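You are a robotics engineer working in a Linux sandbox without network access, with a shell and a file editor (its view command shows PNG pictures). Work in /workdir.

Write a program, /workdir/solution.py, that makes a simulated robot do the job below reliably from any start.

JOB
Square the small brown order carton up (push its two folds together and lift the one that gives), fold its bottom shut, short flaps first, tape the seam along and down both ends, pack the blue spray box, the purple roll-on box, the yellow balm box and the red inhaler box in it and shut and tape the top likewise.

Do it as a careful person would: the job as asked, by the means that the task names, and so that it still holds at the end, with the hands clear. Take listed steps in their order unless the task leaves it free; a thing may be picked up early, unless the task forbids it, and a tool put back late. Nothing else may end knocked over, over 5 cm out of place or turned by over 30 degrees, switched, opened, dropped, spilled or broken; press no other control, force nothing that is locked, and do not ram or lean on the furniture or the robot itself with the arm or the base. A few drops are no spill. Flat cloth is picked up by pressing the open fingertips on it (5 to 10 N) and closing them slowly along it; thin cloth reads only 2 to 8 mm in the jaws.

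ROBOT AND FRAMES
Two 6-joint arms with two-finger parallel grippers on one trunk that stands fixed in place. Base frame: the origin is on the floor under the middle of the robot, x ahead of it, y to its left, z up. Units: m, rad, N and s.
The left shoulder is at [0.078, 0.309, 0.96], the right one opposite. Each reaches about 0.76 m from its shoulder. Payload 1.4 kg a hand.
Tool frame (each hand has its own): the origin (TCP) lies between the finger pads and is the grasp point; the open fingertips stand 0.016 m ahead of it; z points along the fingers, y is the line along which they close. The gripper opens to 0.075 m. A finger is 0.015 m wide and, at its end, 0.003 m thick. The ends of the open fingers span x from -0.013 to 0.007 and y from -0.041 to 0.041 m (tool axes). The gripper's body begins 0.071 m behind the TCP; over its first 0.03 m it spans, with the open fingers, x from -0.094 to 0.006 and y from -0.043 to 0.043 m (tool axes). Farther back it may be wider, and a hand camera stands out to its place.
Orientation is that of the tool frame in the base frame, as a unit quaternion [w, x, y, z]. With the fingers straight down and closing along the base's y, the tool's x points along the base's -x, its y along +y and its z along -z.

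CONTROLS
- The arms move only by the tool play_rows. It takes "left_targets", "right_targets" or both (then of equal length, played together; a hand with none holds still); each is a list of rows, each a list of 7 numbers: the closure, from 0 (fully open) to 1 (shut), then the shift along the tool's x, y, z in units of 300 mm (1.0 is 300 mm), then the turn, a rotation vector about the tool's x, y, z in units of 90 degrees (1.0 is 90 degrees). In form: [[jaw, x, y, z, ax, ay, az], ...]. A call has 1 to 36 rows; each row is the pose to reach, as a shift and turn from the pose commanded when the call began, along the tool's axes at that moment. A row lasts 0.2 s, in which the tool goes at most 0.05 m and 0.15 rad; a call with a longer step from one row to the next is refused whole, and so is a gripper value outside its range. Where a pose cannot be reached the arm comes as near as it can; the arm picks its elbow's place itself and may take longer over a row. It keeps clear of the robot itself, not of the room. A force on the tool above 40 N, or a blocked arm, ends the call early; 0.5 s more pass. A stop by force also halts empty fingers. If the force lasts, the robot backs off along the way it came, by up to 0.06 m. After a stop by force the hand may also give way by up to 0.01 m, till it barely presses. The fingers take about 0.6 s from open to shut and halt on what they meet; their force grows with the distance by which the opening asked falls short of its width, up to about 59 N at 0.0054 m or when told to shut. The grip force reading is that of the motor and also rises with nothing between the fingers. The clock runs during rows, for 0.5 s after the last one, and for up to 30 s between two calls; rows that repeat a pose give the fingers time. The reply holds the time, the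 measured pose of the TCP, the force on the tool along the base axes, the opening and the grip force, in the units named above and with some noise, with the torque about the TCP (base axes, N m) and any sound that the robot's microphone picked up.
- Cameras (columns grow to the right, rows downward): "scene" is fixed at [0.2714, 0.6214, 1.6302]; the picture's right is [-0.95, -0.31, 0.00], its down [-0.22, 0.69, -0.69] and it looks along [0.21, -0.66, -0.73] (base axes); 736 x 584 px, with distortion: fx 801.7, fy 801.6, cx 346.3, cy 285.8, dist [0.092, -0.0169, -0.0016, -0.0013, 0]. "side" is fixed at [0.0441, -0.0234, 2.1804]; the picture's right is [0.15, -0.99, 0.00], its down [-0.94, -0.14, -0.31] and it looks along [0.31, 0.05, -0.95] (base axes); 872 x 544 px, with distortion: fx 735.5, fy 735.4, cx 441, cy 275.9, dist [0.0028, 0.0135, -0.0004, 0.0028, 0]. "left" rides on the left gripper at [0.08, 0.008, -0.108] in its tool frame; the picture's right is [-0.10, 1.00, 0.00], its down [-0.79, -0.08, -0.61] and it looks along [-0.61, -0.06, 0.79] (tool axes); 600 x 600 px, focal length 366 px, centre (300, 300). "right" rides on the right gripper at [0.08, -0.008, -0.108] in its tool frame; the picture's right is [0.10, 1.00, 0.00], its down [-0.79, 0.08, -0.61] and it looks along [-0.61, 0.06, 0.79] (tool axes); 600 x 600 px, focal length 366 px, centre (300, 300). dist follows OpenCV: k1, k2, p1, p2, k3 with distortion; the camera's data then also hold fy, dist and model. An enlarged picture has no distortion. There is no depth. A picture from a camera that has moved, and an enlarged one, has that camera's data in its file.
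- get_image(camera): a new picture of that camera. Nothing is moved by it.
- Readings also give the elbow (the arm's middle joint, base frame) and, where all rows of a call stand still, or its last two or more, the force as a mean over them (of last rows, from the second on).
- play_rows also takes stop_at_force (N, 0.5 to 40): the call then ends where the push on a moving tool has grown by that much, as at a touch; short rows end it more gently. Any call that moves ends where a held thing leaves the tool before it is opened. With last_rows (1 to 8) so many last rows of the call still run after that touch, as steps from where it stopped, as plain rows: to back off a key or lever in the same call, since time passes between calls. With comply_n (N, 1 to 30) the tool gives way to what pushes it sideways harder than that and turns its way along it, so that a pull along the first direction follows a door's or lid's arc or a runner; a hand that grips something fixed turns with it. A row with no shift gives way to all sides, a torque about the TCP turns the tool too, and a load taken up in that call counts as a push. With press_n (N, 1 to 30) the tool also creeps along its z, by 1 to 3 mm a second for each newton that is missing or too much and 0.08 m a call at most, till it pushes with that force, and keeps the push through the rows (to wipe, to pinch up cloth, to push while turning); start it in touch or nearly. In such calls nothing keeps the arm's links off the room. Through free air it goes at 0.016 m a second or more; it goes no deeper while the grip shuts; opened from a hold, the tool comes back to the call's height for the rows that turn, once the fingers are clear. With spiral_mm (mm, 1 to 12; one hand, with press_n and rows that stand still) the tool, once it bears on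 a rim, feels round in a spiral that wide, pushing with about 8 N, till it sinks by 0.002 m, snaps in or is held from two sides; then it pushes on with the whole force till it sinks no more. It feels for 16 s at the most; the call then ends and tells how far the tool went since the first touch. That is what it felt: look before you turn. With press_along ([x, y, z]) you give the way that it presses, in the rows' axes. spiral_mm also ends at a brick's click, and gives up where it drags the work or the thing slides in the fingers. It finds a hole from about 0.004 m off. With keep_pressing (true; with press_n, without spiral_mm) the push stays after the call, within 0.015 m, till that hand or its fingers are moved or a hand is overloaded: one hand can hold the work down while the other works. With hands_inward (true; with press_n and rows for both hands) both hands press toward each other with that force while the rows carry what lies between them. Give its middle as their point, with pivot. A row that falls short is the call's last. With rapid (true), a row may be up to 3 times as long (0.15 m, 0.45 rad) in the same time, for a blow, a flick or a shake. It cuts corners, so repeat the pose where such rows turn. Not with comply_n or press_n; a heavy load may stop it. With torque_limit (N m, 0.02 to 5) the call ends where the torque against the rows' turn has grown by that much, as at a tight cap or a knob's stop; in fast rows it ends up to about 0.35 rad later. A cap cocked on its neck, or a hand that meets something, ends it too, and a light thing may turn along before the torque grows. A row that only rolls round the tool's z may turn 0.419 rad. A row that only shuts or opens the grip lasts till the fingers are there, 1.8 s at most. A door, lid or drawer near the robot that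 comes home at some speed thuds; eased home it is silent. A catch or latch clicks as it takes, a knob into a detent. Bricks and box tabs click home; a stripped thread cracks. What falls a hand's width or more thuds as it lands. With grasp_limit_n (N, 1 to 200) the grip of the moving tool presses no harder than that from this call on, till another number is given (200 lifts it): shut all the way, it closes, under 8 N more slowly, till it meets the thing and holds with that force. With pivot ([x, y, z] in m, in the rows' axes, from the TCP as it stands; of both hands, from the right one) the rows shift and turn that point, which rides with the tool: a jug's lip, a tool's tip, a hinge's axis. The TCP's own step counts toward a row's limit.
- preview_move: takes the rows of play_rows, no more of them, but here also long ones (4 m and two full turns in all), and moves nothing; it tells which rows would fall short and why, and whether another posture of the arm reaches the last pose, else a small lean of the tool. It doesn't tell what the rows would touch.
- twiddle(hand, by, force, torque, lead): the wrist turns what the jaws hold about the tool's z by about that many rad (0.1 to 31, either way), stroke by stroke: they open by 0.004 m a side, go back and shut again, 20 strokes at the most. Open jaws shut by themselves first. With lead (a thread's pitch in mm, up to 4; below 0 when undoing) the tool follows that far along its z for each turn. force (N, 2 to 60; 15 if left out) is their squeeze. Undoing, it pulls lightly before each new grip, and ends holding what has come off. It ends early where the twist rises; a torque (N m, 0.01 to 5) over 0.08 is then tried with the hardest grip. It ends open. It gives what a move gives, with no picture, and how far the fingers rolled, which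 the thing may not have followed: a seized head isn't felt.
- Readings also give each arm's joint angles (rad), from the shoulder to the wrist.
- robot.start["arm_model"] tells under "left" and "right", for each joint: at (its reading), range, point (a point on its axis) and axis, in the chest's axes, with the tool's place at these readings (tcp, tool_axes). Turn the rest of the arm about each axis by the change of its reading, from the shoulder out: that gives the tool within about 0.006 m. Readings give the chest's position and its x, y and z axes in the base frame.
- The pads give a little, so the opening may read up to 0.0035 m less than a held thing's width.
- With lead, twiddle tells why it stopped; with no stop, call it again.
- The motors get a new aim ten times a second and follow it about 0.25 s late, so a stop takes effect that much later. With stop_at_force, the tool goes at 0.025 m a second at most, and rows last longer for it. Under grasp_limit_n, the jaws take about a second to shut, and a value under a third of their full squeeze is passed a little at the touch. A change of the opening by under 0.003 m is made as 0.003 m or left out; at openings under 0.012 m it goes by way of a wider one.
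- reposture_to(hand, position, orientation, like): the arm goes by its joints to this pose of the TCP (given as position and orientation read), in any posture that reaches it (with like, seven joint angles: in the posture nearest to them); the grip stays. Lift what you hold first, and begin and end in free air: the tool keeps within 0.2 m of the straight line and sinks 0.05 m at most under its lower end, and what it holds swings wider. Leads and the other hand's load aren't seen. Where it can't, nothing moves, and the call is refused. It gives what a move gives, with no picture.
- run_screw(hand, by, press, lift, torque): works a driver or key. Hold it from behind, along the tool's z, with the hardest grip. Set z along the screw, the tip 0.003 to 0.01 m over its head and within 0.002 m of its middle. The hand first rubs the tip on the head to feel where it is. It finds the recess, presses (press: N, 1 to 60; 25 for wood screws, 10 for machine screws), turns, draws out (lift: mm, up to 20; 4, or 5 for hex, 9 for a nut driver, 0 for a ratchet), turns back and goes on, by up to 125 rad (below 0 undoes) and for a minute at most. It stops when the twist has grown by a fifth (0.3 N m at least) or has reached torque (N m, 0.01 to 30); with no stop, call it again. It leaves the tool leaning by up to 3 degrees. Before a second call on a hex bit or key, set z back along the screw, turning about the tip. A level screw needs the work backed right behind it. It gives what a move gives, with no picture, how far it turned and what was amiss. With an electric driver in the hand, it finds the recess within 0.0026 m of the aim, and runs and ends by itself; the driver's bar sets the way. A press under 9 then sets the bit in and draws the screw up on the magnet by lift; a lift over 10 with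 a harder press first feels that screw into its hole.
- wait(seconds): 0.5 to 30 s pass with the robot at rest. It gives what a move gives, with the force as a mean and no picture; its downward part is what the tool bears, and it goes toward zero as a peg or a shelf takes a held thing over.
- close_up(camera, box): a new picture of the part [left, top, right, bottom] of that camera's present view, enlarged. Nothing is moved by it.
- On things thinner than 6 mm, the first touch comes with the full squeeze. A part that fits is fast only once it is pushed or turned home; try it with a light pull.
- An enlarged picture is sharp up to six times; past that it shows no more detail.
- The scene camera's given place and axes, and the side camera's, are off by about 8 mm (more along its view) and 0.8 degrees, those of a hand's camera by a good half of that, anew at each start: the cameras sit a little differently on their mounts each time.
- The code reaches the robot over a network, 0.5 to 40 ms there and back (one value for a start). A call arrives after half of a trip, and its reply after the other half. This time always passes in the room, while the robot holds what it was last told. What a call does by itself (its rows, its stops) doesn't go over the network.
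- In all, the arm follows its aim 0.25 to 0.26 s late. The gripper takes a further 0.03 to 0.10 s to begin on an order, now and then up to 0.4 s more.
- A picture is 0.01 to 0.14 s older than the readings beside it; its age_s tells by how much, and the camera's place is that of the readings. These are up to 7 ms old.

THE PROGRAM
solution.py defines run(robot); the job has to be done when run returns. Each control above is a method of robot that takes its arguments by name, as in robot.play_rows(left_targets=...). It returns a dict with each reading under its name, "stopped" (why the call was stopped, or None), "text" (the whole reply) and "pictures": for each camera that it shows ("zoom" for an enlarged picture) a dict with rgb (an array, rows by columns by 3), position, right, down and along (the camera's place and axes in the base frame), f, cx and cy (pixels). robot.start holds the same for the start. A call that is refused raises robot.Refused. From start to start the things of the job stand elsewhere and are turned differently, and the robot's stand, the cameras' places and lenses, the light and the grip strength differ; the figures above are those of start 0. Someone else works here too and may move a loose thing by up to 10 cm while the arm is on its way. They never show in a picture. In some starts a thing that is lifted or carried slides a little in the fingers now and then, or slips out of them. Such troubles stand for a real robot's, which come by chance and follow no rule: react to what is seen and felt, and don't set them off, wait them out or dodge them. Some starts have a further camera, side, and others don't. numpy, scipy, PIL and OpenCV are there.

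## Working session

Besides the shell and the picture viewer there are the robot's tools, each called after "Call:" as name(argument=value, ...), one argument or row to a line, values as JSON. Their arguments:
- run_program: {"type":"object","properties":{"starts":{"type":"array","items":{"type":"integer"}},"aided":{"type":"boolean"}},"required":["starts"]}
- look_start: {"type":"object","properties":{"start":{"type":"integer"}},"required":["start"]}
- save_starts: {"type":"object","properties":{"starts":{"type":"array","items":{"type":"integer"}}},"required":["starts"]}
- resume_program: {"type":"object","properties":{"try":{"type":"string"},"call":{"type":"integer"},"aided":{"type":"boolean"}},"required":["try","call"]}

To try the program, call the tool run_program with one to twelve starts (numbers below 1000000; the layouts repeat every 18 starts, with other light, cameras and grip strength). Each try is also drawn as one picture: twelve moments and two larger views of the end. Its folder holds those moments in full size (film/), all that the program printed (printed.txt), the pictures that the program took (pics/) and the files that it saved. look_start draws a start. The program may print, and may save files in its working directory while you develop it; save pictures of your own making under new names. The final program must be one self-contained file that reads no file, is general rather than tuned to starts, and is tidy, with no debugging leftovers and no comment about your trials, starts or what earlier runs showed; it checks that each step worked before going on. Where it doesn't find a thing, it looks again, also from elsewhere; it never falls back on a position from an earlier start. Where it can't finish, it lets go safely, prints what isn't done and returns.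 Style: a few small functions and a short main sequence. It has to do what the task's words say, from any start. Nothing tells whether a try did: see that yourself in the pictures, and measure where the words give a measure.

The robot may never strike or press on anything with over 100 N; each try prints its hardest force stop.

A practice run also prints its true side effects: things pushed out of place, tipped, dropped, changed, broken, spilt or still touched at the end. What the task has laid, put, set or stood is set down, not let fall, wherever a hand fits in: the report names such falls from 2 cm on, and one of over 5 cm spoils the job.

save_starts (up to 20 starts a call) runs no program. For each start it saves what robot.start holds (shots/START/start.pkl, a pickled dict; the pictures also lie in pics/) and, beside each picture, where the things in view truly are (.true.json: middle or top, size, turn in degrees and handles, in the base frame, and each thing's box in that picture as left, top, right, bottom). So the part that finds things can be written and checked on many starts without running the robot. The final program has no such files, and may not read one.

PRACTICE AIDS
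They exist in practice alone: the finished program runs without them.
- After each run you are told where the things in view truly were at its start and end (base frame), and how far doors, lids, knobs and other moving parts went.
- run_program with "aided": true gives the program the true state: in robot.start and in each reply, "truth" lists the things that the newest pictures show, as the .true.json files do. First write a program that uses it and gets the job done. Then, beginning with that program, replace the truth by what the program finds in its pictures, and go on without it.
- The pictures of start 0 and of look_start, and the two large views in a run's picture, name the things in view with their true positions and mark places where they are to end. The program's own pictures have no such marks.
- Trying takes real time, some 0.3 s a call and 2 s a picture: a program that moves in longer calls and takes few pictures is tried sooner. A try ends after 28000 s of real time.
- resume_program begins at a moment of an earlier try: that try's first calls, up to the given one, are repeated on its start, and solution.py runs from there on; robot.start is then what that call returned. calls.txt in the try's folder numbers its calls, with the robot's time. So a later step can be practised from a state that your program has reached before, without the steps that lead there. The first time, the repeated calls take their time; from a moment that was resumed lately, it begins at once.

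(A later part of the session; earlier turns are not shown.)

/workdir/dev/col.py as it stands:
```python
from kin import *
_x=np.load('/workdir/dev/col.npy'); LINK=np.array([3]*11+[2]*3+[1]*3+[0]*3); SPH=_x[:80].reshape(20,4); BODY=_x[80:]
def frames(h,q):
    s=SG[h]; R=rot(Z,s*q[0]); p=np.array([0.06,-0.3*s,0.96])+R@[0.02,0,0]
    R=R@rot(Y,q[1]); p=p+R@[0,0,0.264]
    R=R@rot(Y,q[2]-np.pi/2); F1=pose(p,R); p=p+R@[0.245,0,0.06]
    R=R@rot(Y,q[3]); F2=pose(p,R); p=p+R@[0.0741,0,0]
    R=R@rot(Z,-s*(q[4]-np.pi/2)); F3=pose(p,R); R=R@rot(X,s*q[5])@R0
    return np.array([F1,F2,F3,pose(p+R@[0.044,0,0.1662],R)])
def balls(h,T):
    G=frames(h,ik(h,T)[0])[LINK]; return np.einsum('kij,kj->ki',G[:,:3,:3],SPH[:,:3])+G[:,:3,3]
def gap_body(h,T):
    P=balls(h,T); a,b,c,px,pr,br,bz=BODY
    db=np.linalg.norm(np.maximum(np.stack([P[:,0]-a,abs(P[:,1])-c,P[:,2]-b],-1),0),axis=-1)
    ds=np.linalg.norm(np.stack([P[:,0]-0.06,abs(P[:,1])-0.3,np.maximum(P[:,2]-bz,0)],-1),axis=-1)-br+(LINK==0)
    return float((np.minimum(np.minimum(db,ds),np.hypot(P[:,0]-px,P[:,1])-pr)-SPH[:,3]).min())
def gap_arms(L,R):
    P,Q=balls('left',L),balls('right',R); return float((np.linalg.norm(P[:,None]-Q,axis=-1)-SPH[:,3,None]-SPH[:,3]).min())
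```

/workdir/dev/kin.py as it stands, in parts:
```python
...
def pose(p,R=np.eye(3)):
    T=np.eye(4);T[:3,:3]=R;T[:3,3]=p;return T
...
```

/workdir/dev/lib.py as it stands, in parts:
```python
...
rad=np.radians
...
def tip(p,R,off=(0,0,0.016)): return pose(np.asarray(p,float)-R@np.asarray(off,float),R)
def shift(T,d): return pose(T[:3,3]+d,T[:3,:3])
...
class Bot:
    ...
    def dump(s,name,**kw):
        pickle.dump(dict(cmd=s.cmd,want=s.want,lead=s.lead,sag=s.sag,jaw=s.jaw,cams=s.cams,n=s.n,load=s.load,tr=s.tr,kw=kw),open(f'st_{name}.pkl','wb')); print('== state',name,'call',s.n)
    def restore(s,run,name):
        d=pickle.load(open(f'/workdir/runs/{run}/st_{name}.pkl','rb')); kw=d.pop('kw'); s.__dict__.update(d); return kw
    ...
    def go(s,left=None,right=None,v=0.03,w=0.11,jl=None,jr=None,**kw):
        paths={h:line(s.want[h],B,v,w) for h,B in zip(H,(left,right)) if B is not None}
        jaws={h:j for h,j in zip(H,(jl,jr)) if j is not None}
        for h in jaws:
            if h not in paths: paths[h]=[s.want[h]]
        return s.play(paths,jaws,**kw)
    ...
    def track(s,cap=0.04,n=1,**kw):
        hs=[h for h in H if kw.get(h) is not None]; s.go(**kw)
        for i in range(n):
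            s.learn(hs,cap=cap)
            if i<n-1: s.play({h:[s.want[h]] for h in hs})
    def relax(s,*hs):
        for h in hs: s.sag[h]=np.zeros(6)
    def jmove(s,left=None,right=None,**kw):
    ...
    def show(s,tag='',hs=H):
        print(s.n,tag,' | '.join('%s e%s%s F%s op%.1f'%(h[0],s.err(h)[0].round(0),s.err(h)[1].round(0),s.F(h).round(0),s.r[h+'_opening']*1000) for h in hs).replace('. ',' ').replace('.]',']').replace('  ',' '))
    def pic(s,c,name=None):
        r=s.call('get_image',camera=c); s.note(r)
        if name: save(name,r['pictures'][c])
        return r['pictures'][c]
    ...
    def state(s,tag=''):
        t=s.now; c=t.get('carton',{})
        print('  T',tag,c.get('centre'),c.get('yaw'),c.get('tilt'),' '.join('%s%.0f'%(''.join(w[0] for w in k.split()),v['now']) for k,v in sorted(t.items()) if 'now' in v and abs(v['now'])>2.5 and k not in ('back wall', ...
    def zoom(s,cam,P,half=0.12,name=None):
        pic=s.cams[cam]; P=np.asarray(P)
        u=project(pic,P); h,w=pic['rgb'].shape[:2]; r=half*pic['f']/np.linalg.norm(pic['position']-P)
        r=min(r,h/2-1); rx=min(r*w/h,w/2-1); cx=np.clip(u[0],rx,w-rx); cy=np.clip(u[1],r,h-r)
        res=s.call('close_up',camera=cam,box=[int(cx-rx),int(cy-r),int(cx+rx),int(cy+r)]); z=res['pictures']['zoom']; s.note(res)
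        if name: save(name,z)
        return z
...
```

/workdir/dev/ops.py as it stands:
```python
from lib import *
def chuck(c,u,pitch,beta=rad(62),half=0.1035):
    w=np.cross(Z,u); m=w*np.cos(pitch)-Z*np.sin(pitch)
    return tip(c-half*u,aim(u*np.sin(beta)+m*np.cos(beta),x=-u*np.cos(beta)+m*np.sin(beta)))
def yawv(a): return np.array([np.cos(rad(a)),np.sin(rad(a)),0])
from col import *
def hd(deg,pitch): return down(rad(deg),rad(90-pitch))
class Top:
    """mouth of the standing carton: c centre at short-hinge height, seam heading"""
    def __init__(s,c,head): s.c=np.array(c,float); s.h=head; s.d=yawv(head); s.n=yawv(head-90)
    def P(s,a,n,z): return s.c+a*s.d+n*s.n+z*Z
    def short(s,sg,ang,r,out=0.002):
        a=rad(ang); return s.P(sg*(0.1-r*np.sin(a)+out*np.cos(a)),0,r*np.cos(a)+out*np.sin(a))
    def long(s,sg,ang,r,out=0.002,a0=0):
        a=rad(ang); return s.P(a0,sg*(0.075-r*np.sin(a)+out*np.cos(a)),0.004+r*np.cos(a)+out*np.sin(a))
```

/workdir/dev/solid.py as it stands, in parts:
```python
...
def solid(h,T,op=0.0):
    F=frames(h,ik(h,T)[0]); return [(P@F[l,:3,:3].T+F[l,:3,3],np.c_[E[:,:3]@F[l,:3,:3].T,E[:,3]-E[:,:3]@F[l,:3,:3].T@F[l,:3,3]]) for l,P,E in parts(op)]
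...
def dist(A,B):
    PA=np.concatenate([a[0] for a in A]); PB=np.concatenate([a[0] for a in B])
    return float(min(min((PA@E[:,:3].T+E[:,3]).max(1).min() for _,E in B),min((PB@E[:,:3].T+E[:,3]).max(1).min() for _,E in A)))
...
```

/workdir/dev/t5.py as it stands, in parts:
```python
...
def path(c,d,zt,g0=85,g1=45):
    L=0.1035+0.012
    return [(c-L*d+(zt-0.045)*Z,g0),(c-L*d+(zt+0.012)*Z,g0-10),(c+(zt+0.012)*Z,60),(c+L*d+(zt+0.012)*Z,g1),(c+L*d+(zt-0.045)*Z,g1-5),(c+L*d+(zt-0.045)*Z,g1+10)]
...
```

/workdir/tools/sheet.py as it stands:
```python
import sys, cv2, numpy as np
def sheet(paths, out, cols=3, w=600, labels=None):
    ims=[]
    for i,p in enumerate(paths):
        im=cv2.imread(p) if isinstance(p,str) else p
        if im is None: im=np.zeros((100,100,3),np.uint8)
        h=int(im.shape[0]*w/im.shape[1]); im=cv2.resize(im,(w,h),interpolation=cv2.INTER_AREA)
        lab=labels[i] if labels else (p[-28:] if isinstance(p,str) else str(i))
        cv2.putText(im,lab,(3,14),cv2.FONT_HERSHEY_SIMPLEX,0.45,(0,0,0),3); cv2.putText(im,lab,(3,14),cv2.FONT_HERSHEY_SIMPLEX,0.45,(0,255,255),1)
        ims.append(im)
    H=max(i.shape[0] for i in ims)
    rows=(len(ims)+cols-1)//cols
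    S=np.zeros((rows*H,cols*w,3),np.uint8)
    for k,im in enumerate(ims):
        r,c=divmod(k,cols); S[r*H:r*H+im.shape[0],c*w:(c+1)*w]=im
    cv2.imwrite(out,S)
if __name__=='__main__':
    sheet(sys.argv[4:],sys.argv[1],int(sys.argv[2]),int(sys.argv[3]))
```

Call:
resume_program(
  try="035_start3",
  call=199,
  aided=true,
)

```text
start 3: the program ran to its end; ended at 651 s after 29 calls; force stops 0; side effects: order carton left bottom is still touched; order carton right bottom is still touched; order carton front bottom is still touched; picture: runs/043_start3/film.png
truly, at the start (base frame, m): small brown order carton middle [0.395, -0.147, 0.742], turned -108.0 degrees; blue spray box middle [0.285, 0.301, 0.757], turned 43.0 degrees; small brown order carton inside top [0.35, -0.133, 0.818], turned -108.0 degrees; purple roll-on box middle [0.448, 0.285, 0.757], turned -118.0 degrees; yellow balm box middle [0.401, 0.141, 0.757], turned 2.0 degrees; red inhaler box middle [0.385, 0.06, 0.781], turned 4.0 degrees; small brown order carton left bottom flap middle [0.319, -0.097, 0.748], turned to 0.0 degrees (shut 90.0, open 0.0); small brown order carton front bottom flap middle [0.308, -0.12, 0.742], turned to 0.0 degrees (shut 90.0, open 0.0); small brown order carton left wall middle [0.403, -0.124, 0.748], turned to 2.0 degrees (shut 90.0, open 0.0); small brown order carton back bottom flap middle [0.262, -0.262, 0.751], turned to 0.0 degrees (shut 90.0, open 0.0); small brown order carton right bottom flap middle [0.258, -0.287, 0.744], turned to -0.0 degrees (shut 90.0, open 0.0); small brown order carton back wall middle [0.349, -0.29, 0.751], turned to 178.0 degrees (shut 90.0, open 0.0); small brown order carton left top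 flap middle [0.486, -0.15, 0.748], turned to 0.0 degrees (shut 90.0, open 0.0); small brown order carton front top flap middle [0.482, -0.175, 0.742], turned to 0.0 degrees (shut 90.0, open 0.0); small brown order carton right wall middle [0.342, -0.314, 0.744], turned to 2.0 degrees (shut 90.0, open 0.0); carton leaflet middle [0.638, 0.12, 0.873], turned -90.0 degrees
truly, at the end (base frame, m): small brown order carton middle [0.467, -0.062, 0.869], turned 93.0 degrees; blue spray box middle [0.285, 0.301, 0.757], turned 43.0 degrees; purple roll-on box middle [0.448, 0.285, 0.757], turned -118.0 degrees; yellow balm box middle [0.401, 0.142, 0.757], turned 2.0 degrees; red inhaler box middle [0.442, 0.303, 0.816], turned 50.0 degrees; small brown order carton left bottom flap middle [0.395, -0.127, 0.911], turned to 101.2 degrees (shut 90.0, open 0.0); small brown order carton back bottom flap middle [0.312, -0.063, 0.96], turned to -1.2 degrees (shut 90.0, open 0.0); small brown order carton back wall middle [0.313, -0.063, 0.869], turned to 92.7 degrees (shut 90.0, open 0.0); small brown order carton right bottom flap middle [0.385, 0.003, 0.929], turned to 72.9 degrees (shut 90.0, open 0.0); small brown order carton front bottom flap middle [0.455, -0.063, 0.958], turned to 17.6 degrees (shut 90.0, open 0.0); small brown order carton left wall middle [0.395, -0.164, 0.869], turned to 87.3 degrees (shut 90.0, open 0.0); small brown order carton right wall middle [0.385, 0.039, 0.869], turned to 87.3 degrees (shut 90.0, open 0.0); small brown order carton back top flap middle [0.317, -0.063, 0.778], turned to 4.9 degrees (shut 90.0, open 0.0); small brown order carton left top flap middle [0.395, -0.164, 0.781], turned to 1.3 degrees (shut 90.0, open 0.0); small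 brown order carton front top flap middle [0.469, -0.062, 0.778], turned to -2.4 degrees (shut 90.0, open 0.0); small brown order carton right top flap middle [0.385, 0.039, 0.781], turned to -0.1 degrees (shut 90.0, open 0.0)
truly, parts that move: small brown order carton left bottom flap turns from 90 (shut) to 0 (open) degrees: 0 at the start, 0 to 101.2 on the way, 101.2 at the end; small brown order carton front bottom flap turns from 90 (shut) to 0 (open) degrees: 0 at the start, -0.4 to 17.6 on the way, 17.6 at the end; small brown order carton left wall turns from 90 (shut) to 0 (open) degrees: 2 at the start, 2 to 88 on the way, 87.3 at the end; small brown order carton back bottom flap turns from 90 (shut) to 0 (open) degrees: 0 at the start, -1.2 to 0 on the way, -1.2 at the end; small brown order carton right bottom flap turns from 90 (shut) to 0 (open) degrees: -0 at the start, -0 to 83.9 on the way, 72.9 at the end; small brown order carton back wall turns from 90 (shut) to 0 (open) degrees: 178 at the start, 92 to 178 on the way, 92.7 at the end; small brown order carton left top flap turns from 90 (shut) to 0 (open) degrees: 0 at the start, 0 to 1.4 on the way, 1.3 at the end; small brown order carton front top flap turns from 90 (shut) to 0 (open) degrees: 0 at the start, -2.4 to 1.5 on the way, -2.4 at the end
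204 pre l e[ 6 -2 13][-2 -2 -0] F[1 2 5] op0.0 | r e[-1 0 -1][-0 -0 -0] F[-2 -2 -0] op75.1
  T  [0.478, -0.076, 0.869] 90.0 90 lbf60 lw88 rbf77 rw88
206 dn l e[ 6 -2 13][-2 -2 -0] F[-0 1 6] op0.0 | r e[2 1 4][ 0 -0 -1] F[4 2 3] op75.1
  T  [0.478, -0.076, 0.869] 90.0 90 lbf73 lw88 rbf78 rw88
209 hold l e[ 5 -2 9][-1 -2 -0] F[1 1 4] op0.0 | r e[ 1 -5 3][-1 -1 -0] F[ 1 -3 6] op74.4
  T  [0.478, -0.074, 0.869] 89.0 90 lbf98 lw87 rbf83 rw87
211 off l e[ 5 1 -2][ 1 -0 1] F[-1 -2 -4] op0.0 | r e[ 2 -5 2][-1 -1 -0] F[ 1 -1 6] op74.7
  T  [0.478, -0.074, 0.869] 89.0 90 lbf99 lw88 rbf84 rw88
== state x call 212
215 edge l e[ 1 -2 0][-0 0 0] F[10 -1 2] op0.0 | r e[ 2 -4 2][-1 -1 -0] F[ 1 -2 5] op74.7
  T  [0.479, -0.073, 0.869] 89.0 90 lbf100 lw88 rbf84 rw88
217 0 l e[ 7 4 -2][ 0 -1 1] F[10 0 1] op0.0 | r e[ 2 -2 2][-1 -1 -0] F[ 2 -2 6] op75.1
  T  [0.478, -0.068, 0.869] 90.0 90 fbf3 lbf100 lw88 rbf82 rw88
219 15 l e[15 8 5][ 0 -3 2] F[10 2 1] op0.0 | r e[ 0 -1 1][-0 -0 -0] F[ 0 -3 6] op74.7
  T  [0.473, -0.063, 0.869] 93.0 90 fbf8 lbf101 lw87 rbf73 rw87
221 30 l e[23 8 16][-1 -6 2] F[11 2 3] op0.0 | r e[-1 -1 1][-0 0 -0] F[ 0 -2 7] op74.7
  T  [0.471, -0.062, 0.869] 93.0 90 fbf11 lbf101 lw87 rbf73 rw87
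223 50 l e[31 8 32][ -2 -10  3] F[9 3 5] op0.0 | r e[-2 -1 1][-0 0 -0] F[ 1 -2 7] op74.7
  T  [0.471, -0.062, 0.869] 93.0 90 fbf14 lbf101 lw87 rbf73 rw87
225 70 l e[33 6 36][ -3 -11  3] F[4 4 8] op0.0 | r e[-3 -1 1][-0 0 -0] F[-0 -1 6] op74.7
  T  [0.469, -0.062, 0.869] 93.0 90 btf4 fbf17 lbf101 lw87 rbf73 rw87
227 90 l e[36 5 41][ -3 -12  3] F[ 6 4 10] op0.0 | r e[-5 -1 1][-0 1 -0] F[ 0 -1 8] op74.7
  T  [0.467, -0.062, 0.869] 93.0 90 btf5 fbf18 lbf101 lw87 rbf73 rw87
== state y call 228
```

```bash
cd /workdir; R=runs/043_start3; python3 tools/sheet.py v/a.png 3 600 $R/my_a.png $R/my_b.png $R/my_c.png $R/my_d.png $R/my_e.png
```

```text
(no output)
```

View /workdir/v/a.png

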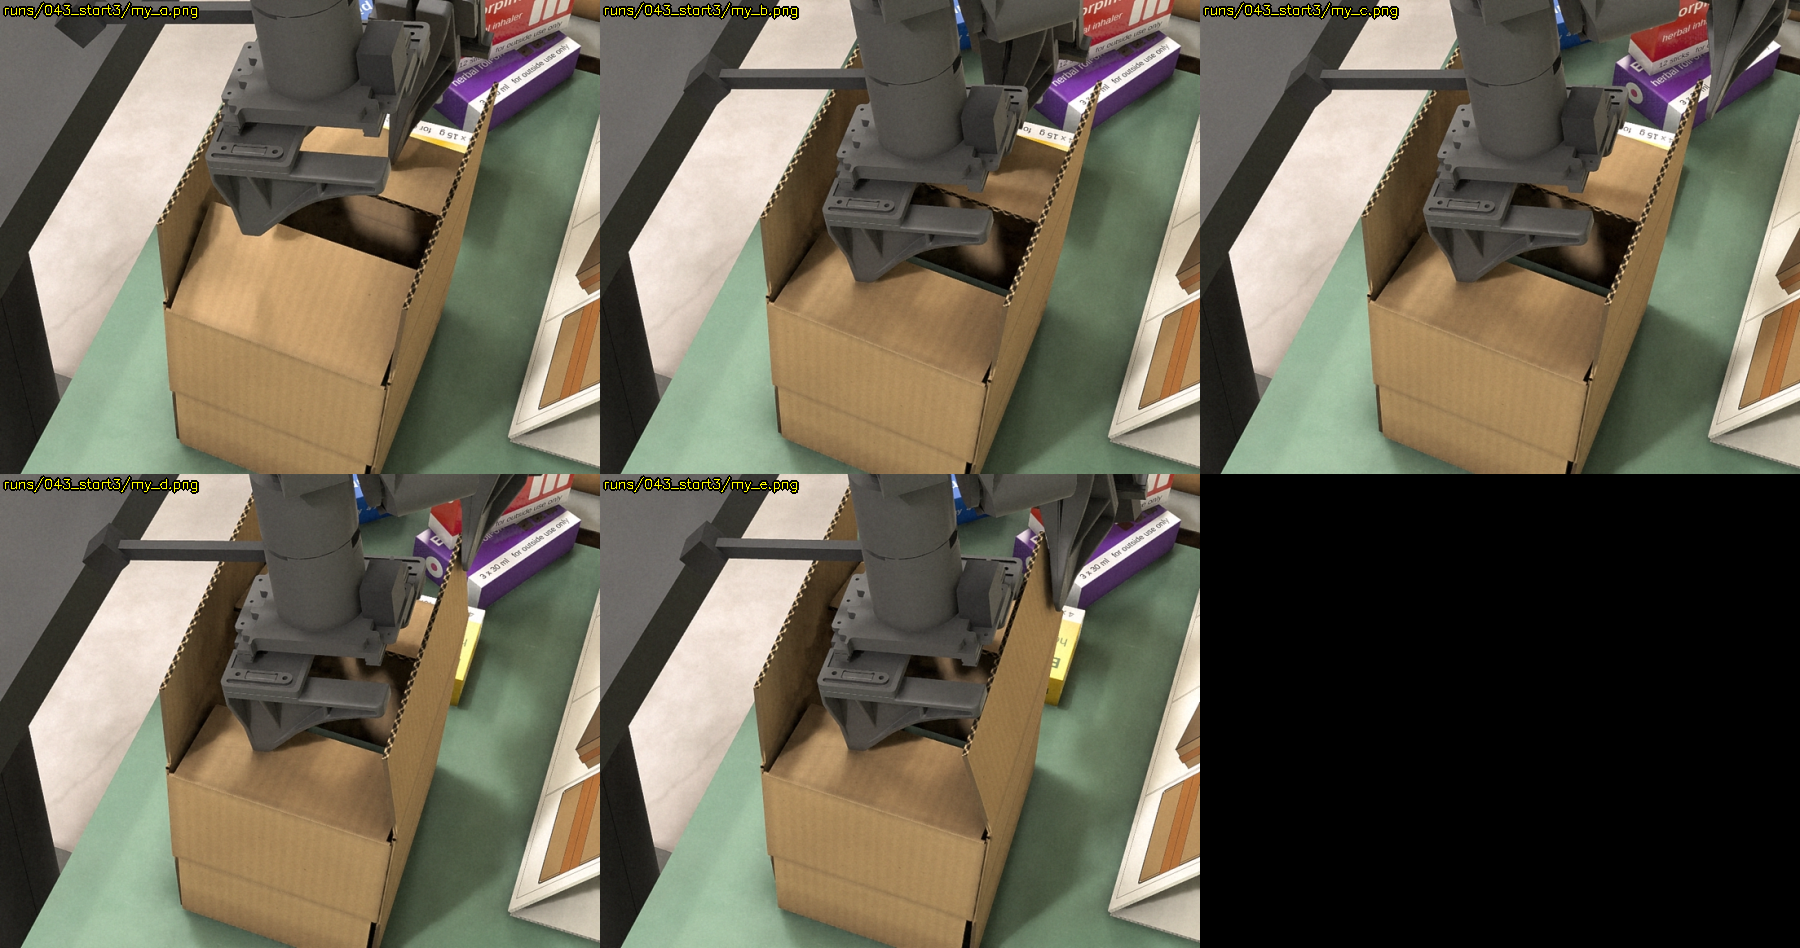

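```bash
cd /workdir; cat > solution.py <<'EOF'
import sys; sys.path.insert(0,'/workdir/dev')
from ops import *
from solid import *
c=np.array([0.401,-0.074,0.918]); t=Top(c,90)
def SL(a,r=0.04,out=0.004): return tip(t.short(1,a,r,out)+0.02*t.n,hd(-90,25))
def HO(a,z,n=-0.03): return tip(t.P(a+0.012,n,z),hd(0,76))
def FL(beta,r,out=0.004): return tip(t.long(1,beta,r,out,a0=0.06),hd(-106,22))
def run(robot):
    b=Bot(robot); b.restore('035_start3','y')
    def see(tag,name=None):
        b.show(tag); b.zoom('scene',c,0.16,name); b.state()
    b.go(left=SL(40,0.05,0.015),right=shift(b.want['right'],0.05*Z-0.03*Y))
    b.jmove(right=HO(-0.06,0.1),jaws={'right':0.0}); b.track(left=[SL(70),SL(95,0.035,-0.008)],v=0.008); b.track(right=HO(-0.024,0.065),n=2); see('pre'); b.pic('right','r0')
    b.track(right=HO(-0.024,0.016),v=0.008); b.track(right=HO(0,0.016),v=0.008,n=2); see('dn'); b.go(right=HO(0,-0.008),v=0.005); see('hold','b'); b.pic('right','r1')
    b.relax('left'); b.go(left=shift(SL(95),0.04*Z+0.08*Y),v=0.015); see('off'); b.dump('x')
    b.go(left=shift(FL(0,0.068,0.025),0.06*Y)); b.track(left=FL(0,0.068,0.02),n=2); see('edge','c')
    for be,r,o in ((0,0.068,0),(15,0.064,-0.006),(30,0.06,-0.008),(50,0.056,-0.008),(70,0.052,-0.008),(90,0.05,-0.015)):
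        b.go(left=FL(be,r,o),v=0.006); see(be,'d' if be==30 else 'e' if be==90 else None)
    b.dump('y')
if __name__=='__main__':
    for nm,L,R in [('a',SL(95,0.035),HO(0,0)),('b',SL(95),HO(-0.024,0.065))]+[(be,FL(be,0.06,0.02),HO(0,0)) for be in (0,30,50,70,90)]:
        print(nm,round(ik('left',L)[1],2),round(ik('right',R)[1],2),round(gap_body('right',R),3),round(dist(solid('left',L),solid('right',R,0.075)),3))
    print(ik('right',HO(-0.06,0.1))[1])
EOF
python3 solution.py
```

```text
a 0.56 0.5 0.175 0.007
b 0.57 0.27 0.235 0.038
0 -0.06 0.5 0.175 0.025
30 0.29 0.5 0.175 0.01
50 0.36 0.5 0.175 -0.004
70 0.36 0.5 0.175 -0.004
90 0.37 0.5 0.175 -0.0
0.15495542024537623
```

Call:
resume_program(
  try="035_start3",
  call=199,
  aided=true,
)

```text
start 3: the program crashed; ended at 641 s after 16 calls; force stops 0; side effects: order carton left bottom is still touched; order carton right bottom is still touched; picture: runs/044_start3/film.png
truly, at the start (base frame, m): small brown order carton middle [0.395, -0.147, 0.742], turned -108.0 degrees; blue spray box middle [0.285, 0.301, 0.757], turned 43.0 degrees; small brown order carton inside top [0.35, -0.133, 0.818], turned -108.0 degrees; purple roll-on box middle [0.448, 0.285, 0.757], turned -118.0 degrees; yellow balm box middle [0.401, 0.141, 0.757], turned 2.0 degrees; red inhaler box middle [0.385, 0.06, 0.781], turned 4.0 degrees; small brown order carton left bottom flap middle [0.319, -0.097, 0.748], turned to 0.0 degrees (shut 90.0, open 0.0); small brown order carton front bottom flap middle [0.308, -0.12, 0.742], turned to 0.0 degrees (shut 90.0, open 0.0); small brown order carton left wall middle [0.403, -0.124, 0.748], turned to 2.0 degrees (shut 90.0, open 0.0); small brown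 order carton back bottom flap middle [0.262, -0.262, 0.751], turned to 0.0 degrees (shut 90.0, open 0.0); small brown order carton right bottom flap middle [0.258, -0.287, 0.744], turned to -0.0 degrees (shut 90.0, open 0.0); small brown order carton back wall middle [0.349, -0.29, 0.751], turned to 178.0 degrees (shut 90.0, open 0.0); small brown order carton left top flap middle [0.486, -0.15, 0.748], turned to 0.0 degrees (shut 90.0, open 0.0); small brown order carton front top flap middle [0.482, -0.175, 0.742], turned to 0.0 degrees (shut 90.0, open 0.0); small brown order carton right wall middle [0.342, -0.314, 0.744], turned to 2.0 degrees (shut 90.0, open 0.0); carton leaflet middle [0.638, 0.12, 0.873], turned -90.0 degrees
truly, at the end (base frame, m): small brown order carton middle [0.478, -0.076, 0.869], turned 89.0 degrees; blue spray box middle [0.285, 0.301, 0.757], turned 43.0 degrees; purple roll-on box middle [0.448, 0.285, 0.757], turned -118.0 degrees; yellow balm box middle [0.401, 0.142, 0.757], turned 2.0 degrees; red inhaler box middle [0.442, 0.303, 0.816], turned 50.0 degrees; small brown order carton back bottom flap middle [0.323, -0.068, 0.96], turned to -1.2 degrees (shut 90.0, open 0.0); small brown order carton right bottom flap middle [0.4, -0.007, 0.909], turned to 103.6 degrees (shut 90.0, open 0.0); small brown order carton back wall middle [0.324, -0.068, 0.869], turned to 92.5 degrees (shut 90.0, open 0.0); small brown order carton left bottom flap middle [0.402, -0.136, 0.911], turned to 101.2 degrees (shut 90.0, open 0.0); small brown order carton right wall middle [0.402, 0.03, 0.869], turned to 87.5 degrees (shut 90.0, open 0.0); small brown order carton front bottom flap middle [0.478, -0.076, 0.96], turned to -0.2 degrees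 (shut 90.0, open 0.0); small brown order carton left wall middle [0.4, -0.174, 0.869], turned to 87.5 degrees (shut 90.0, open 0.0); small brown order carton back top flap middle [0.325, -0.068, 0.778], turned to 0.9 degrees (shut 90.0, open 0.0); small brown order carton right top flap middle [0.402, 0.03, 0.782], turned to -0.1 degrees (shut 90.0, open 0.0); small brown order carton left top flap middle [0.4, -0.173, 0.782], turned to 1.4 degrees (shut 90.0, open 0.0); small brown order carton front top flap middle [0.477, -0.076, 0.778], turned to 1.5 degrees (shut 90.0, open 0.0)
truly, parts that move: small brown order carton left bottom flap turns from 90 (shut) to 0 (open) degrees: 0 at the start, 0 to 101.2 on the way, 101.2 at the end; small brown order carton front bottom flap turns from 90 (shut) to 0 (open) degrees: 0 at the start, -0.3 to 0 on the way, -0.2 at the end; small brown order carton left wall turns from 90 (shut) to 0 (open) degrees: 2 at the start, 2 to 87.9 on the way, 87.5 at the end; small brown order carton back bottom flap turns from 90 (shut) to 0 (open) degrees: 0 at the start, -1.2 to 0 on the way, -1.2 at the end; small brown order carton right bottom flap turns from 90 (shut) to 0 (open) degrees: -0 at the start, -0 to 103.6 on the way, 103.6 at the end; small brown order carton back wall turns from 90 (shut) to 0 (open) degrees: 178 at the start, 92.1 to 178 on the way, 92.5 at the end; small brown order carton left top flap turns from 90 (shut) to 0 (open) degrees: 0 at the start, 0 to 1.4 on the way, 1.4 at the end; small brown order carton front top flap turns from 90 (shut) to 0 (open) degrees: 0 at the start, 0 to 1.6 on the way, 1.5 at the end
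204 pre l e[ 9 -4 17][-2 -3 -0] F[ 0 -0 6] op0.0 | r e[ 1 2 -2][ 0 -0 -0] F[1 1 3] op75.1
  T  [0.477, -0.076, 0.869] 90.0 90 lbf60 lw88 rbf88 rw88
209 dn l e[ 9 -4 17][-2 -3 -0] F[-1 -1 6] op0.0 | r e[ 2 -3 1][-1 -0 -0] F[-5 -7 -2] op75.1
  T  [0.478, -0.076, 0.869] 89.0 90 lbf78 lw87 rbf88 rw87
211 hold l e[ 6 -3 8][-1 -2 -0] F[ 0 -1 3] op0.0 | r e[2 1 2][ 0 -1 -0] F[ 4 -1 7] op75.1
  T  [0.478, -0.076, 0.869] 89.0 90 lbf100 lw88 rbf102 rw88
214 off l e[ 5 -1 -1][ 1 -0 1] F[-0 -1 -4] op0.0 | r e[2 1 1][ 0 -1 -0] F[2 0 6] op75.1
  T  [0.478, -0.076, 0.869] 89.0 90 lbf101 lw88 rbf104 rw88
== state x call 215
Traceback (most recent call last):
  File "solution.py", line 16, in run
    b.go(left=shift(FL(0,0.068,0.025),0.06*Y)); b.track(left=FL(0,0.068,0.02),n=2); see('edge','c')
    ~~~~^^^^^^^^^^^^^^^^^^^^^^^^^^^^^^^^^^^^^^
  File "/workdir/dev/lib.py", line 77, in go
    return s.play(paths,jaws,**kw)
           ~~~~~~^^^^^^^^^^^^^^^^^
  File "/workdir/dev/lib.py", line 70, in play
    if worst[h][0]<-0.02: raise RuntimeError(f'reach {h} {worst[h]}')
                          ^^^^^^^^^^^^^^^^^^^^^^^^^^^^^^^^^^^^^^^^^^^
RuntimeError: reach left (np.float64(-0.3550137691020441), array([ 0.2189,  1.1587,  0.2402,  1.8909,  0.3885, -1.7307]))
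```

```bash
cd /workdir; cat > solution.py <<'EOF'
import sys; sys.path.insert(0,'/workdir/dev')
from ops import *
from solid import *
c=np.array([0.401,-0.072,0.918]); t=Top(c,88)
def HO(a,z,n=-0.03): return tip(Top([0.401,-0.074,0.918],90).P(a+0.012,n,z),hd(0,76))
def FL(beta,r,out=0.004): return tip(t.long(1,beta,r,out,a0=0.075),hd(-103,17))
def run(robot):
    b=Bot(robot); b.restore('044_start3','x')
    def see(tag,name=None):
        b.show(tag); b.zoom('scene',c,0.16,name); b.state()
    b.go(right=HO(0,-0.002),v=0.003)
    b.go(left=shift(FL(0,0.068,0.022),0.04*Y+0.008*X)); b.track(left=FL(0,0.068,0.02),n=2); see('edge','c')
    for be,r,o in ((0,0.068,0),(15,0.064,-0.006),(30,0.06,-0.008),(50,0.056,-0.008),(70,0.052,-0.008),(90,0.05,-0.015)):
        b.go(left=FL(be,r,o),v=0.006); see(be,'d' if be==30 else 'e' if be==90 else None)
    b.dump('y')
if __name__=='__main__':
    print(ik('left',shift(FL(0,0.068,0.022),0.04*Y+0.008*X))[1])
    for nm,L,R in [(be,FL(be,0.055,0.0),HO(0,0)) for be in (0,30,50,70,90)]:
        print(nm,round(ik('left',L)[1],2),round(ik('right',R)[1],2),round(gap_body('right',R),3),round(dist(solid('left',L),solid('right',R,0.075)),3))
EOF
python3 solution.py
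```

```text
-0.2445970011334364
0 0.27 0.5 0.175 0.027
30 0.28 0.5 0.175 0.013
50 0.28 0.5 0.175 0.016
70 0.28 0.5 0.175 0.019
90 0.28 0.5 0.175 0.025
```

```bash
cd /workdir; sed -i 's/shift(FL(0,0.068,0.022),0.04\*Y+0.008\*X)/pose(FL(0,0.068,0.022)[:3,3]+0.04*Y,hd(-92,17))/g; s/FL(0,0.068,0.02),n=2/FL(0,0.068,0.014),n=2/' solution.py; python3 solution.py; python3 -c "
from solution import *
print(ik('left',FL(0,0.068,0.014))[1])"
```

```text
0.312373942850384
0 0.27 0.5 0.175 0.027
30 0.28 0.5 0.175 0.013
50 0.28 0.5 0.175 0.016
70 0.28 0.5 0.175 0.019
90 0.28 0.5 0.175 0.025
0.21209740256449006
```

Call:
resume_program(
  try="044_start3",
  call=215,
  aided=true,
)

```text
start 3: the program ran to its end; ended at 654 s after 17 calls; force stops 0; side effects: order carton left bottom is still touched; order carton right bottom is still touched; order carton front bottom is still touched; picture: runs/045_start3/film.png
truly, at the start (base frame, m): small brown order carton middle [0.395, -0.147, 0.742], turned -108.0 degrees; blue spray box middle [0.285, 0.301, 0.757], turned 43.0 degrees; small brown order carton inside top [0.35, -0.133, 0.818], turned -108.0 degrees; purple roll-on box middle [0.448, 0.285, 0.757], turned -118.0 degrees; yellow balm box middle [0.401, 0.141, 0.757], turned 2.0 degrees; red inhaler box middle [0.385, 0.06, 0.781], turned 4.0 degrees; small brown order carton left bottom flap middle [0.319, -0.097, 0.748], turned to 0.0 degrees (shut 90.0, open 0.0); small brown order carton front bottom flap middle [0.308, -0.12, 0.742], turned to 0.0 degrees (shut 90.0, open 0.0); small brown order carton left wall middle [0.403, -0.124, 0.748], turned to 2.0 degrees (shut 90.0, open 0.0); small brown order carton back bottom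 flap middle [0.262, -0.262, 0.751], turned to 0.0 degrees (shut 90.0, open 0.0); small brown order carton right bottom flap middle [0.258, -0.287, 0.744], turned to -0.0 degrees (shut 90.0, open 0.0); small brown order carton back wall middle [0.349, -0.29, 0.751], turned to 178.0 degrees (shut 90.0, open 0.0); small brown order carton left top flap middle [0.486, -0.15, 0.748], turned to 0.0 degrees (shut 90.0, open 0.0); small brown order carton front top flap middle [0.482, -0.175, 0.742], turned to 0.0 degrees (shut 90.0, open 0.0); small brown order carton right wall middle [0.342, -0.314, 0.744], turned to 2.0 degrees (shut 90.0, open 0.0); carton leaflet middle [0.638, 0.12, 0.873], turned -90.0 degrees
truly, at the end (base frame, m): small brown order carton middle [0.453, -0.054, 0.869], turned 99.0 degrees; blue spray box middle [0.285, 0.301, 0.757], turned 43.0 degrees; purple roll-on box middle [0.448, 0.285, 0.757], turned -118.0 degrees; yellow balm box middle [0.401, 0.142, 0.757], turned 2.0 degrees; red inhaler box middle [0.442, 0.303, 0.816], turned 50.0 degrees; small brown order carton right bottom flap middle [0.365, 0.0, 0.915], turned to 94.2 degrees (shut 90.0, open 0.0); small brown order carton back bottom flap middle [0.299, -0.072, 0.96], turned to -1.2 degrees (shut 90.0, open 0.0); small brown order carton left bottom flap middle [0.388, -0.125, 0.916], turned to 93.0 degrees (shut 90.0, open 0.0); small brown order carton front bottom flap middle [0.449, -0.054, 0.96], turned to 5.4 degrees (shut 90.0, open 0.0); small brown order carton back wall middle [0.3, -0.072, 0.869], turned to 92.6 degrees (shut 90.0, open 0.0); small brown order carton right wall middle [0.36, 0.038, 0.869], turned to 87.4 degrees (shut 90.0, open 0.0); small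 brown order carton left wall middle [0.393, -0.163, 0.869], turned to 87.4 degrees (shut 90.0, open 0.0); small brown order carton back top flap middle [0.304, -0.071, 0.778], turned to 5.9 degrees (shut 90.0, open 0.0); small brown order carton front top flap middle [0.454, -0.054, 0.778], turned to -1.0 degrees (shut 90.0, open 0.0); small brown order carton right top flap middle [0.361, 0.038, 0.781], turned to -0.1 degrees (shut 90.0, open 0.0); small brown order carton left top flap middle [0.393, -0.162, 0.781], turned to 1.3 degrees (shut 90.0, open 0.0)
truly, parts that move: small brown order carton left bottom flap turns from 90 (shut) to 0 (open) degrees: 0 at the start, 0 to 101.2 on the way, 93 at the end; small brown order carton front bottom flap turns from 90 (shut) to 0 (open) degrees: 0 at the start, -0.3 to 7.3 on the way, 5.4 at the end; small brown order carton left wall turns from 90 (shut) to 0 (open) degrees: 2 at the start, 2 to 87.9 on the way, 87.4 at the end; small brown order carton back bottom flap turns from 90 (shut) to 0 (open) degrees: 0 at the start, -1.2 to 0 on the way, -1.2 at the end; small brown order carton right bottom flap turns from 90 (shut) to 0 (open) degrees: -0 at the start, -0 to 103.6 on the way, 94.2 at the end; small brown order carton back wall turns from 90 (shut) to 0 (open) degrees: 178 at the start, 92.1 to 178 on the way, 92.6 at the end; small brown order carton left top flap turns from 90 (shut) to 0 (open) degrees: 0 at the start, 0 to 1.4 on the way, 1.3 at the end; small brown order carton front top flap turns from 90 (shut) to 0 (open) degrees: 0 at the start, -1 to 1.6 on the way, -1 at the end
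219 edge l e[-1 -1 1][ 0 -1 -0] F[-3 -1 0] op0.0 | r e[3 2 3][ 0 -0 -0] F[-2 -4 1] op74.7
  T  [0.478, -0.075, 0.869] 89.0 90 lbf93 lw87 rbf96 rw87
221 0 l e[-2 1 -7][ 0 1 -0] F[12 -0 2] op0.0 | r e[0 2 4][ 0 0 -0] F[-2 -4 1] op74.7
  T  [0.475, -0.074, 0.871] 90.0 91 fbf3 lbf94 lw88 rbf96 rw88
223 15 l e[7 4 0][-1 -2 0] F[12 1 2] op0.0 | r e[-4 3 4][0 1 0] F[-2 -2 -0] op75.1
  T  [0.47, -0.07, 0.872] 91.0 91 btf3 fbf6 lbf94 lw88 rbf96 rw88
225 30 l e[9 6 3][-1 -2 1] F[8 1 0] op0.0 | r e[-6 5 4][1 1 0] F[-3 -3 1] op75.1
  T  [0.462, -0.058, 0.869] 97.0 90 btf4 fbf7 lbf94 lw87 rbf95 rw87
227 50 l e[14 7 7][-1 -3 1] F[13 3 2] op0.0 | r e[-8 5 4][1 2 1] F[-4 -3 1] op75.1
  T  [0.456, -0.053, 0.869] 99.0 90 btf4 fbf7 lbf94 lw87 rbf95 rw87
229 70 l e[18 6 13][-2 -5 1] F[5 2 6] op0.0 | r e[-8 5 4][1 2 1] F[-3 -3 2] op75.1
  T  [0.454, -0.054, 0.869] 99.0 90 btf5 fbf6 lbf93 lw87 rbf94 rw87
231 90 l e[18 5 18][-2 -4 1] F[4 1 5] op0.0 | r e[-8 5 4][1 2 1] F[-4 -3 3] op74.7
  T  [0.453, -0.054, 0.869] 99.0 90 btf6 fbf5 lbf93 lw87 rbf94 rw87
== state y call 232
```

```bash
cd /workdir
R=runs/044_start3; python3 tools/sheet.py v/a.png 3 600 $R/my_r0.png $R/my_r1.png runs/036_start3/my_l.png; cat dev/cal1.py; python3 -c "
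import json;d=json.load(open('runs/044_start3/pics/'+sorted(__import__('os').listdir('runs/044_start3/pics'))[0]))
print(str(d)[:600])"; ls runs/044_start3/pics
```

```text
from lib import *; from vis import *
import sys
D=pickle.load(open('/workdir/runs/003_start4/D.pkl','rb'))
def segs(g=0.004,F=0.129,f=0.125):
    # local: u along -y from left fold, w along +x
    zt=lambda u: 0.7473+min(u,0.15)/0.15*0.0052
    pts=[(0,-.049),(g,-.049),(g,-f),(.15-g,-f),(.15-g,-.049),(.15+g,-.053),(.15+g,-F),(.35-g,-F),(.35-g,-.053),(.35,-.053)]
    pts=pts+[(u,-w) for u,w in pts[::-1]]
    P=np.array([[0.51+w,-0.015-u,zt(u)] for u,w in pts])
    return [(P[i],P[(i+1)%len(P)]) for i in range(len(P)) if np.linalg.norm(P[i]-P[(i+1)%len(P)])>0.03]
def fit(pic,T,S,ranges=(25,12,6,3,3)):
    im=cv2.GaussianBlur(pic['rgb'].astype(np.float32),(0,0),0.8); b=im[...,0]-im[...,1]*0.8
    dark=cv2.dilate((cv2.blur(im.max(2),(7,7))<85).astype(np.uint8),np.ones((7,7)))
    for rg in ranges:
        P=[];N=[];U=[]
        for a,c in S:
            t=np.linspace(0.06,0.94,int(np.linalg.norm(c-a)/0.004))[:,None]; p=a+(c-a)*t; u=project(pic,p,T); d=unit(u[-1]-u[0]); n=np.array([d[1],-d[0]])
            inside=project(pic,p.mean(0)+np.cross(Z,unit(c-a))*0.003,T)-project(pic,p.mean(0),T)
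            if n@inside<0: n=-n
            s=np.arange(-rg,rg+.1,.25); g=u[:,None]+s[None,:,None]*n
            v=map_coordinates(b,[g[...,1],g[...,0]],order=1,cval=np.nan); dv=np.gradient(v,axis=1); dk=map_coordinates(dark,[g[...,1],g[...,0]],order=0).max(1)
            ok=~np.isnan(dv).any(1)&(dk==0); dv=np.nan_to_num(dv); k=dv.argmax(1); ok&=dv.max(1)>1.5
            P+=list(p[ok]);N+=[n]*ok.sum();U+=list((u+s[k][:,None]*n)[ok])
        P,N,U=map(np.array,(P,N,U))
        r=least_squares(lambda x:((project(pic,P,nudge(T,x))-U)*N).sum(1),np.zeros(6),loss='cauchy',f_scale=rg/5)
        T=nudge(T,r.x)
    return T,r.fun
ims=[]
for pic,q,At,cmd,tr in D[:8]:
    T0=campose(pic); T,res=fit(pic,T0,segs())
    tool=T@inv(T0)@At
    print('q',q.round(2),'tcp err',((tool[:3,3]-At[:3,3])*1000).round(1),'rot base',np.degrees(rv(T[:3,:3]@T0[:3,:3].T)).round(1),'rot tool',np.degrees(rv(At[:3,:3].T@tool[:3,:3])).round(1),'cam',((T[:3,3]-T0[:3,3])*1000).round(1),len(res),np.median(abs(res)).round(2))
    im=pic['rgb'][...,::-1].copy()
    for a,c in segs():
        for TT,col in ((T0,(0,0,255)),(T,(255,0,0))): cv2.line(im,*[tuple(int(round(k)) for k in project(pic,p,TT)) for p in (a,c)],col,1)
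    ims.append(im[:430])
cv2.imwrite('/workdir/v/a.png',np.vstack([np.hstack(ims[:3]),np.hstack(ims[5:8])]))
{'position': [0.5457, -0.6025, 1.6025], 'right': [0.9299, 0.3678, 0.0], 'down': [0.3071, -0.7764, -0.5504], 'along': [-0.2024, 0.5118, -0.8349], 'f': 604.5, 'cx': 346.3, 'cy': 285.8, 'fy': 604.4, 'dist': [0.092, -0.0169, -0.0016, -0.0013, 0], 'model': 'radial', 'age_s': 0.024}
246_scene.json
246_scene.png
252_zoom.json
252_zoom.png
253_right.json
253_right.png
257_zoom.json
257_zoom.png
259_zoom.json
259_zoom.png
260_right.json
260_right.png
262_zoom.json
262_zoom.png
```

View /workdir/v/a.png

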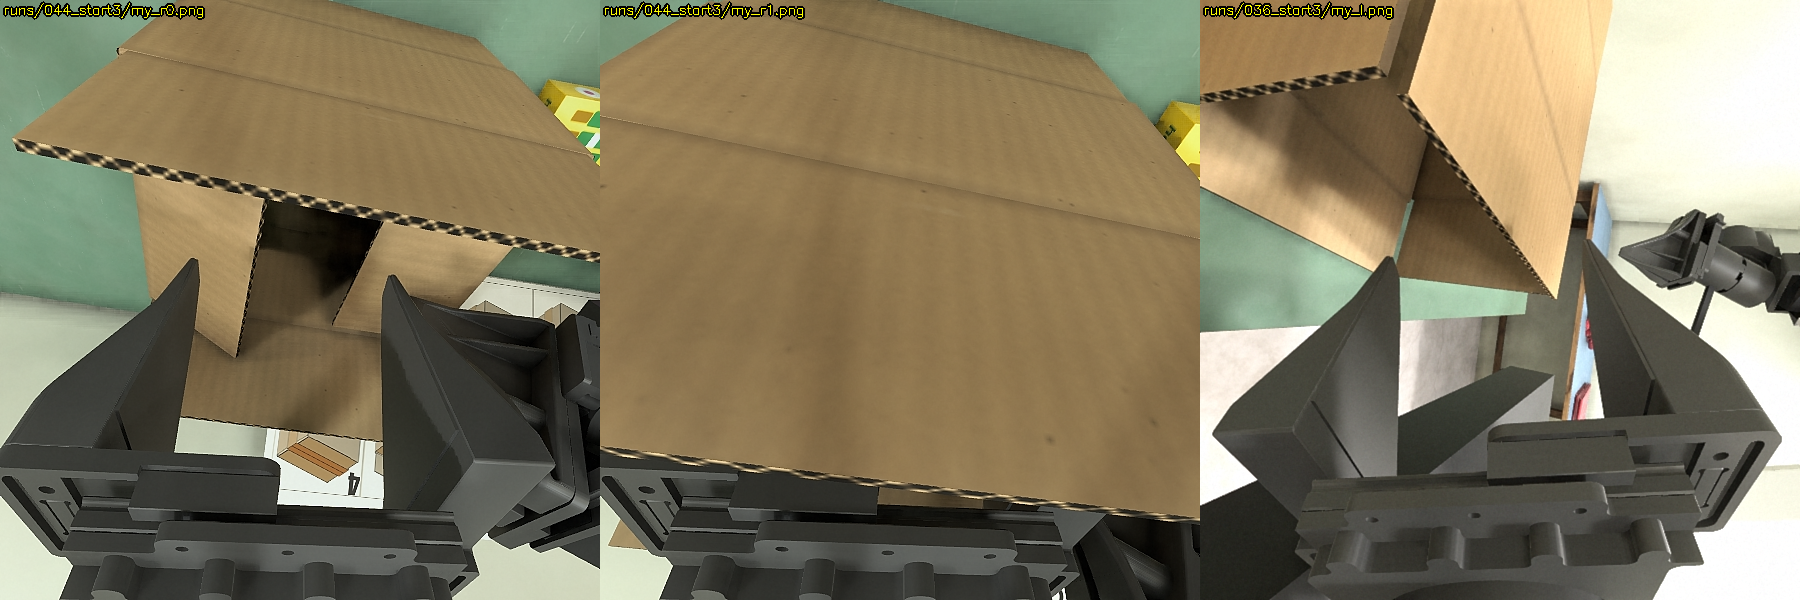

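```bash
cd /workdir; cat > solution.py <<'EOF'
import sys; sys.path.insert(0,'/workdir/dev')
from ops import *
from solid import *
c=np.array([0.401,-0.072,0.918]); t=Top(c,89)
def HO(a,z,n=-0.03): return tip(Top([0.401,-0.074,0.918],90).P(a+0.012,n,z),hd(0,76))
def PI(beta,a=0.085,dz=0):
    H=t.P(0,0.075,0.004); T=pose(t.P(a,0.0768,0.004+0.052),hd(-91,15)); R=rot(t.d,-rad(beta))
    return pose(H+R@(T[:3,3]-H)+dz*Z,R@T[:3,:3])
def RP(beta,out,r=0.05): return tip(t.long(1,beta,r,out,a0=-0.035),hd(70,50))
def NF(beta,r,dz=0):
    return tip(t.long(-1,beta,r,0.004,a0=0.05)+dz*Z,hd(-88,35),(0,0.025,0.016))
def run(robot):
    b=Bot(robot); b.restore('044_start3','x')
    def see(tag,name=None):
        b.show(tag); b.zoom('scene',c,0.16,name); b.state()
    b.go(right=HO(0,-0.003),v=0.003)
    b.go(left=PI(0,0.13),jl=0.4); b.track(left=PI(0),n=2,v=0.01); see('in','a'); b.go(jl=1); see('shut')
    for be in (10,25,40,52):
        b.go(left=PI(be,dz=-0.004),v=0.006,w=0.06); see(be,'b' if be==52 else None)
    T=b.want['right']; b.go(right=[shift(T,0.03*Z-0.015*X),shift(T,0.1*Z-0.02*X)],v=0.01); see('up','c')
    b.jmove(right=shift(RP(52,0.05),-0.02*Y),jaws={'right':1}); b.track(right=RP(52,0.015),n=2); b.go(right=RP(52,0),v=0.005); see('press')
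    b.go(jl=0.7); b.relax('left'); b.go(left=PI(52,0.15),v=0.01); see('out','d')
    b.go(right=[RP(70,0),RP(90,-0.02)],v=0.006); see('flat','e'); b.dump('x')
    b.jmove(left=shift(NF(0,0.066),0.07*Z-0.01*X),jaws={'left':1/3}); b.track(left=shift(NF(0,0.066),-0.012*X),n=2); see('near','f')
    for be,r in ((15,0.064),(35,0.06),(60,0.055),(80,0.052)):
        b.go(left=NF(be,r),v=0.006); see(be)
    b.track(left=NF(90,0.05,0.005),v=0.006); b.go(left=NF(90,0.05,-0.022),v=0.006); see('hold','g')
    b.relax('right'); b.go(right=RP(90,0.08),v=0.01); see('free','h')
    b.dump('y')
if __name__=='__main__':
    for nm,L,R,ol,orr in [(be,PI(be),HO(0,0),0.004,0.075) for be in (0,25,52)]+[('up',PI(52),shift(HO(0,0),0.1*Z-0.02*X),0.004,0.075),('p',PI(52),shift(RP(52,0.05),-0.02*Y),0,0),('p',PI(52),RP(52,0),0,0)]+[(be,NF(be,0.055),RP(90,0),0.05,0) for be in (0,45,90)]:
        print(nm,round(ik('left',L)[1],2),round(ik('right',R)[1],2),round(gap_body('left',L),3),round(dist(solid('left',L,ol),solid('right',R,orr)),3))
    print(NF(0,0.066)[:3,3],ik('left',PI(52,0.15))[1],ik('left',PI(0,0.13))[1],ik('right',RP(90,0.08))[1])
EOF
python3 solution.py
```

```text
0 0.36 0.5 0.285 0.021
25 0.48 0.5 0.247 0.012
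52 0.59 0.5 0.196 0.014
up 0.59 0.1 0.196 0.049
p 0.59 0.57 0.196 0.107
p 0.59 0.8 0.196 0.089
0 0.88 0.94 0.149 0.062
45 0.83 0.94 0.164 0.039
90 0.81 0.94 0.156 0.038
[ 0.2974 -0.0084  0.9972] 0.41012020799883997 0.29428562194874197 0.6245832892863239
```

```bash
cd /workdir; sed -i 's/(0,0.025,0.016))/(0,-0.025,0.016))/' solution.py; python3 solution.py | tail -4
```

```text
0 0.82 0.94 0.18 0.038
45 0.78 0.94 0.203 0.043
90 0.77 0.94 0.202 0.036
[ 0.3474 -0.0067  0.9972] 0.41012020799883997 0.29428562194874197 0.6245832892863239
```

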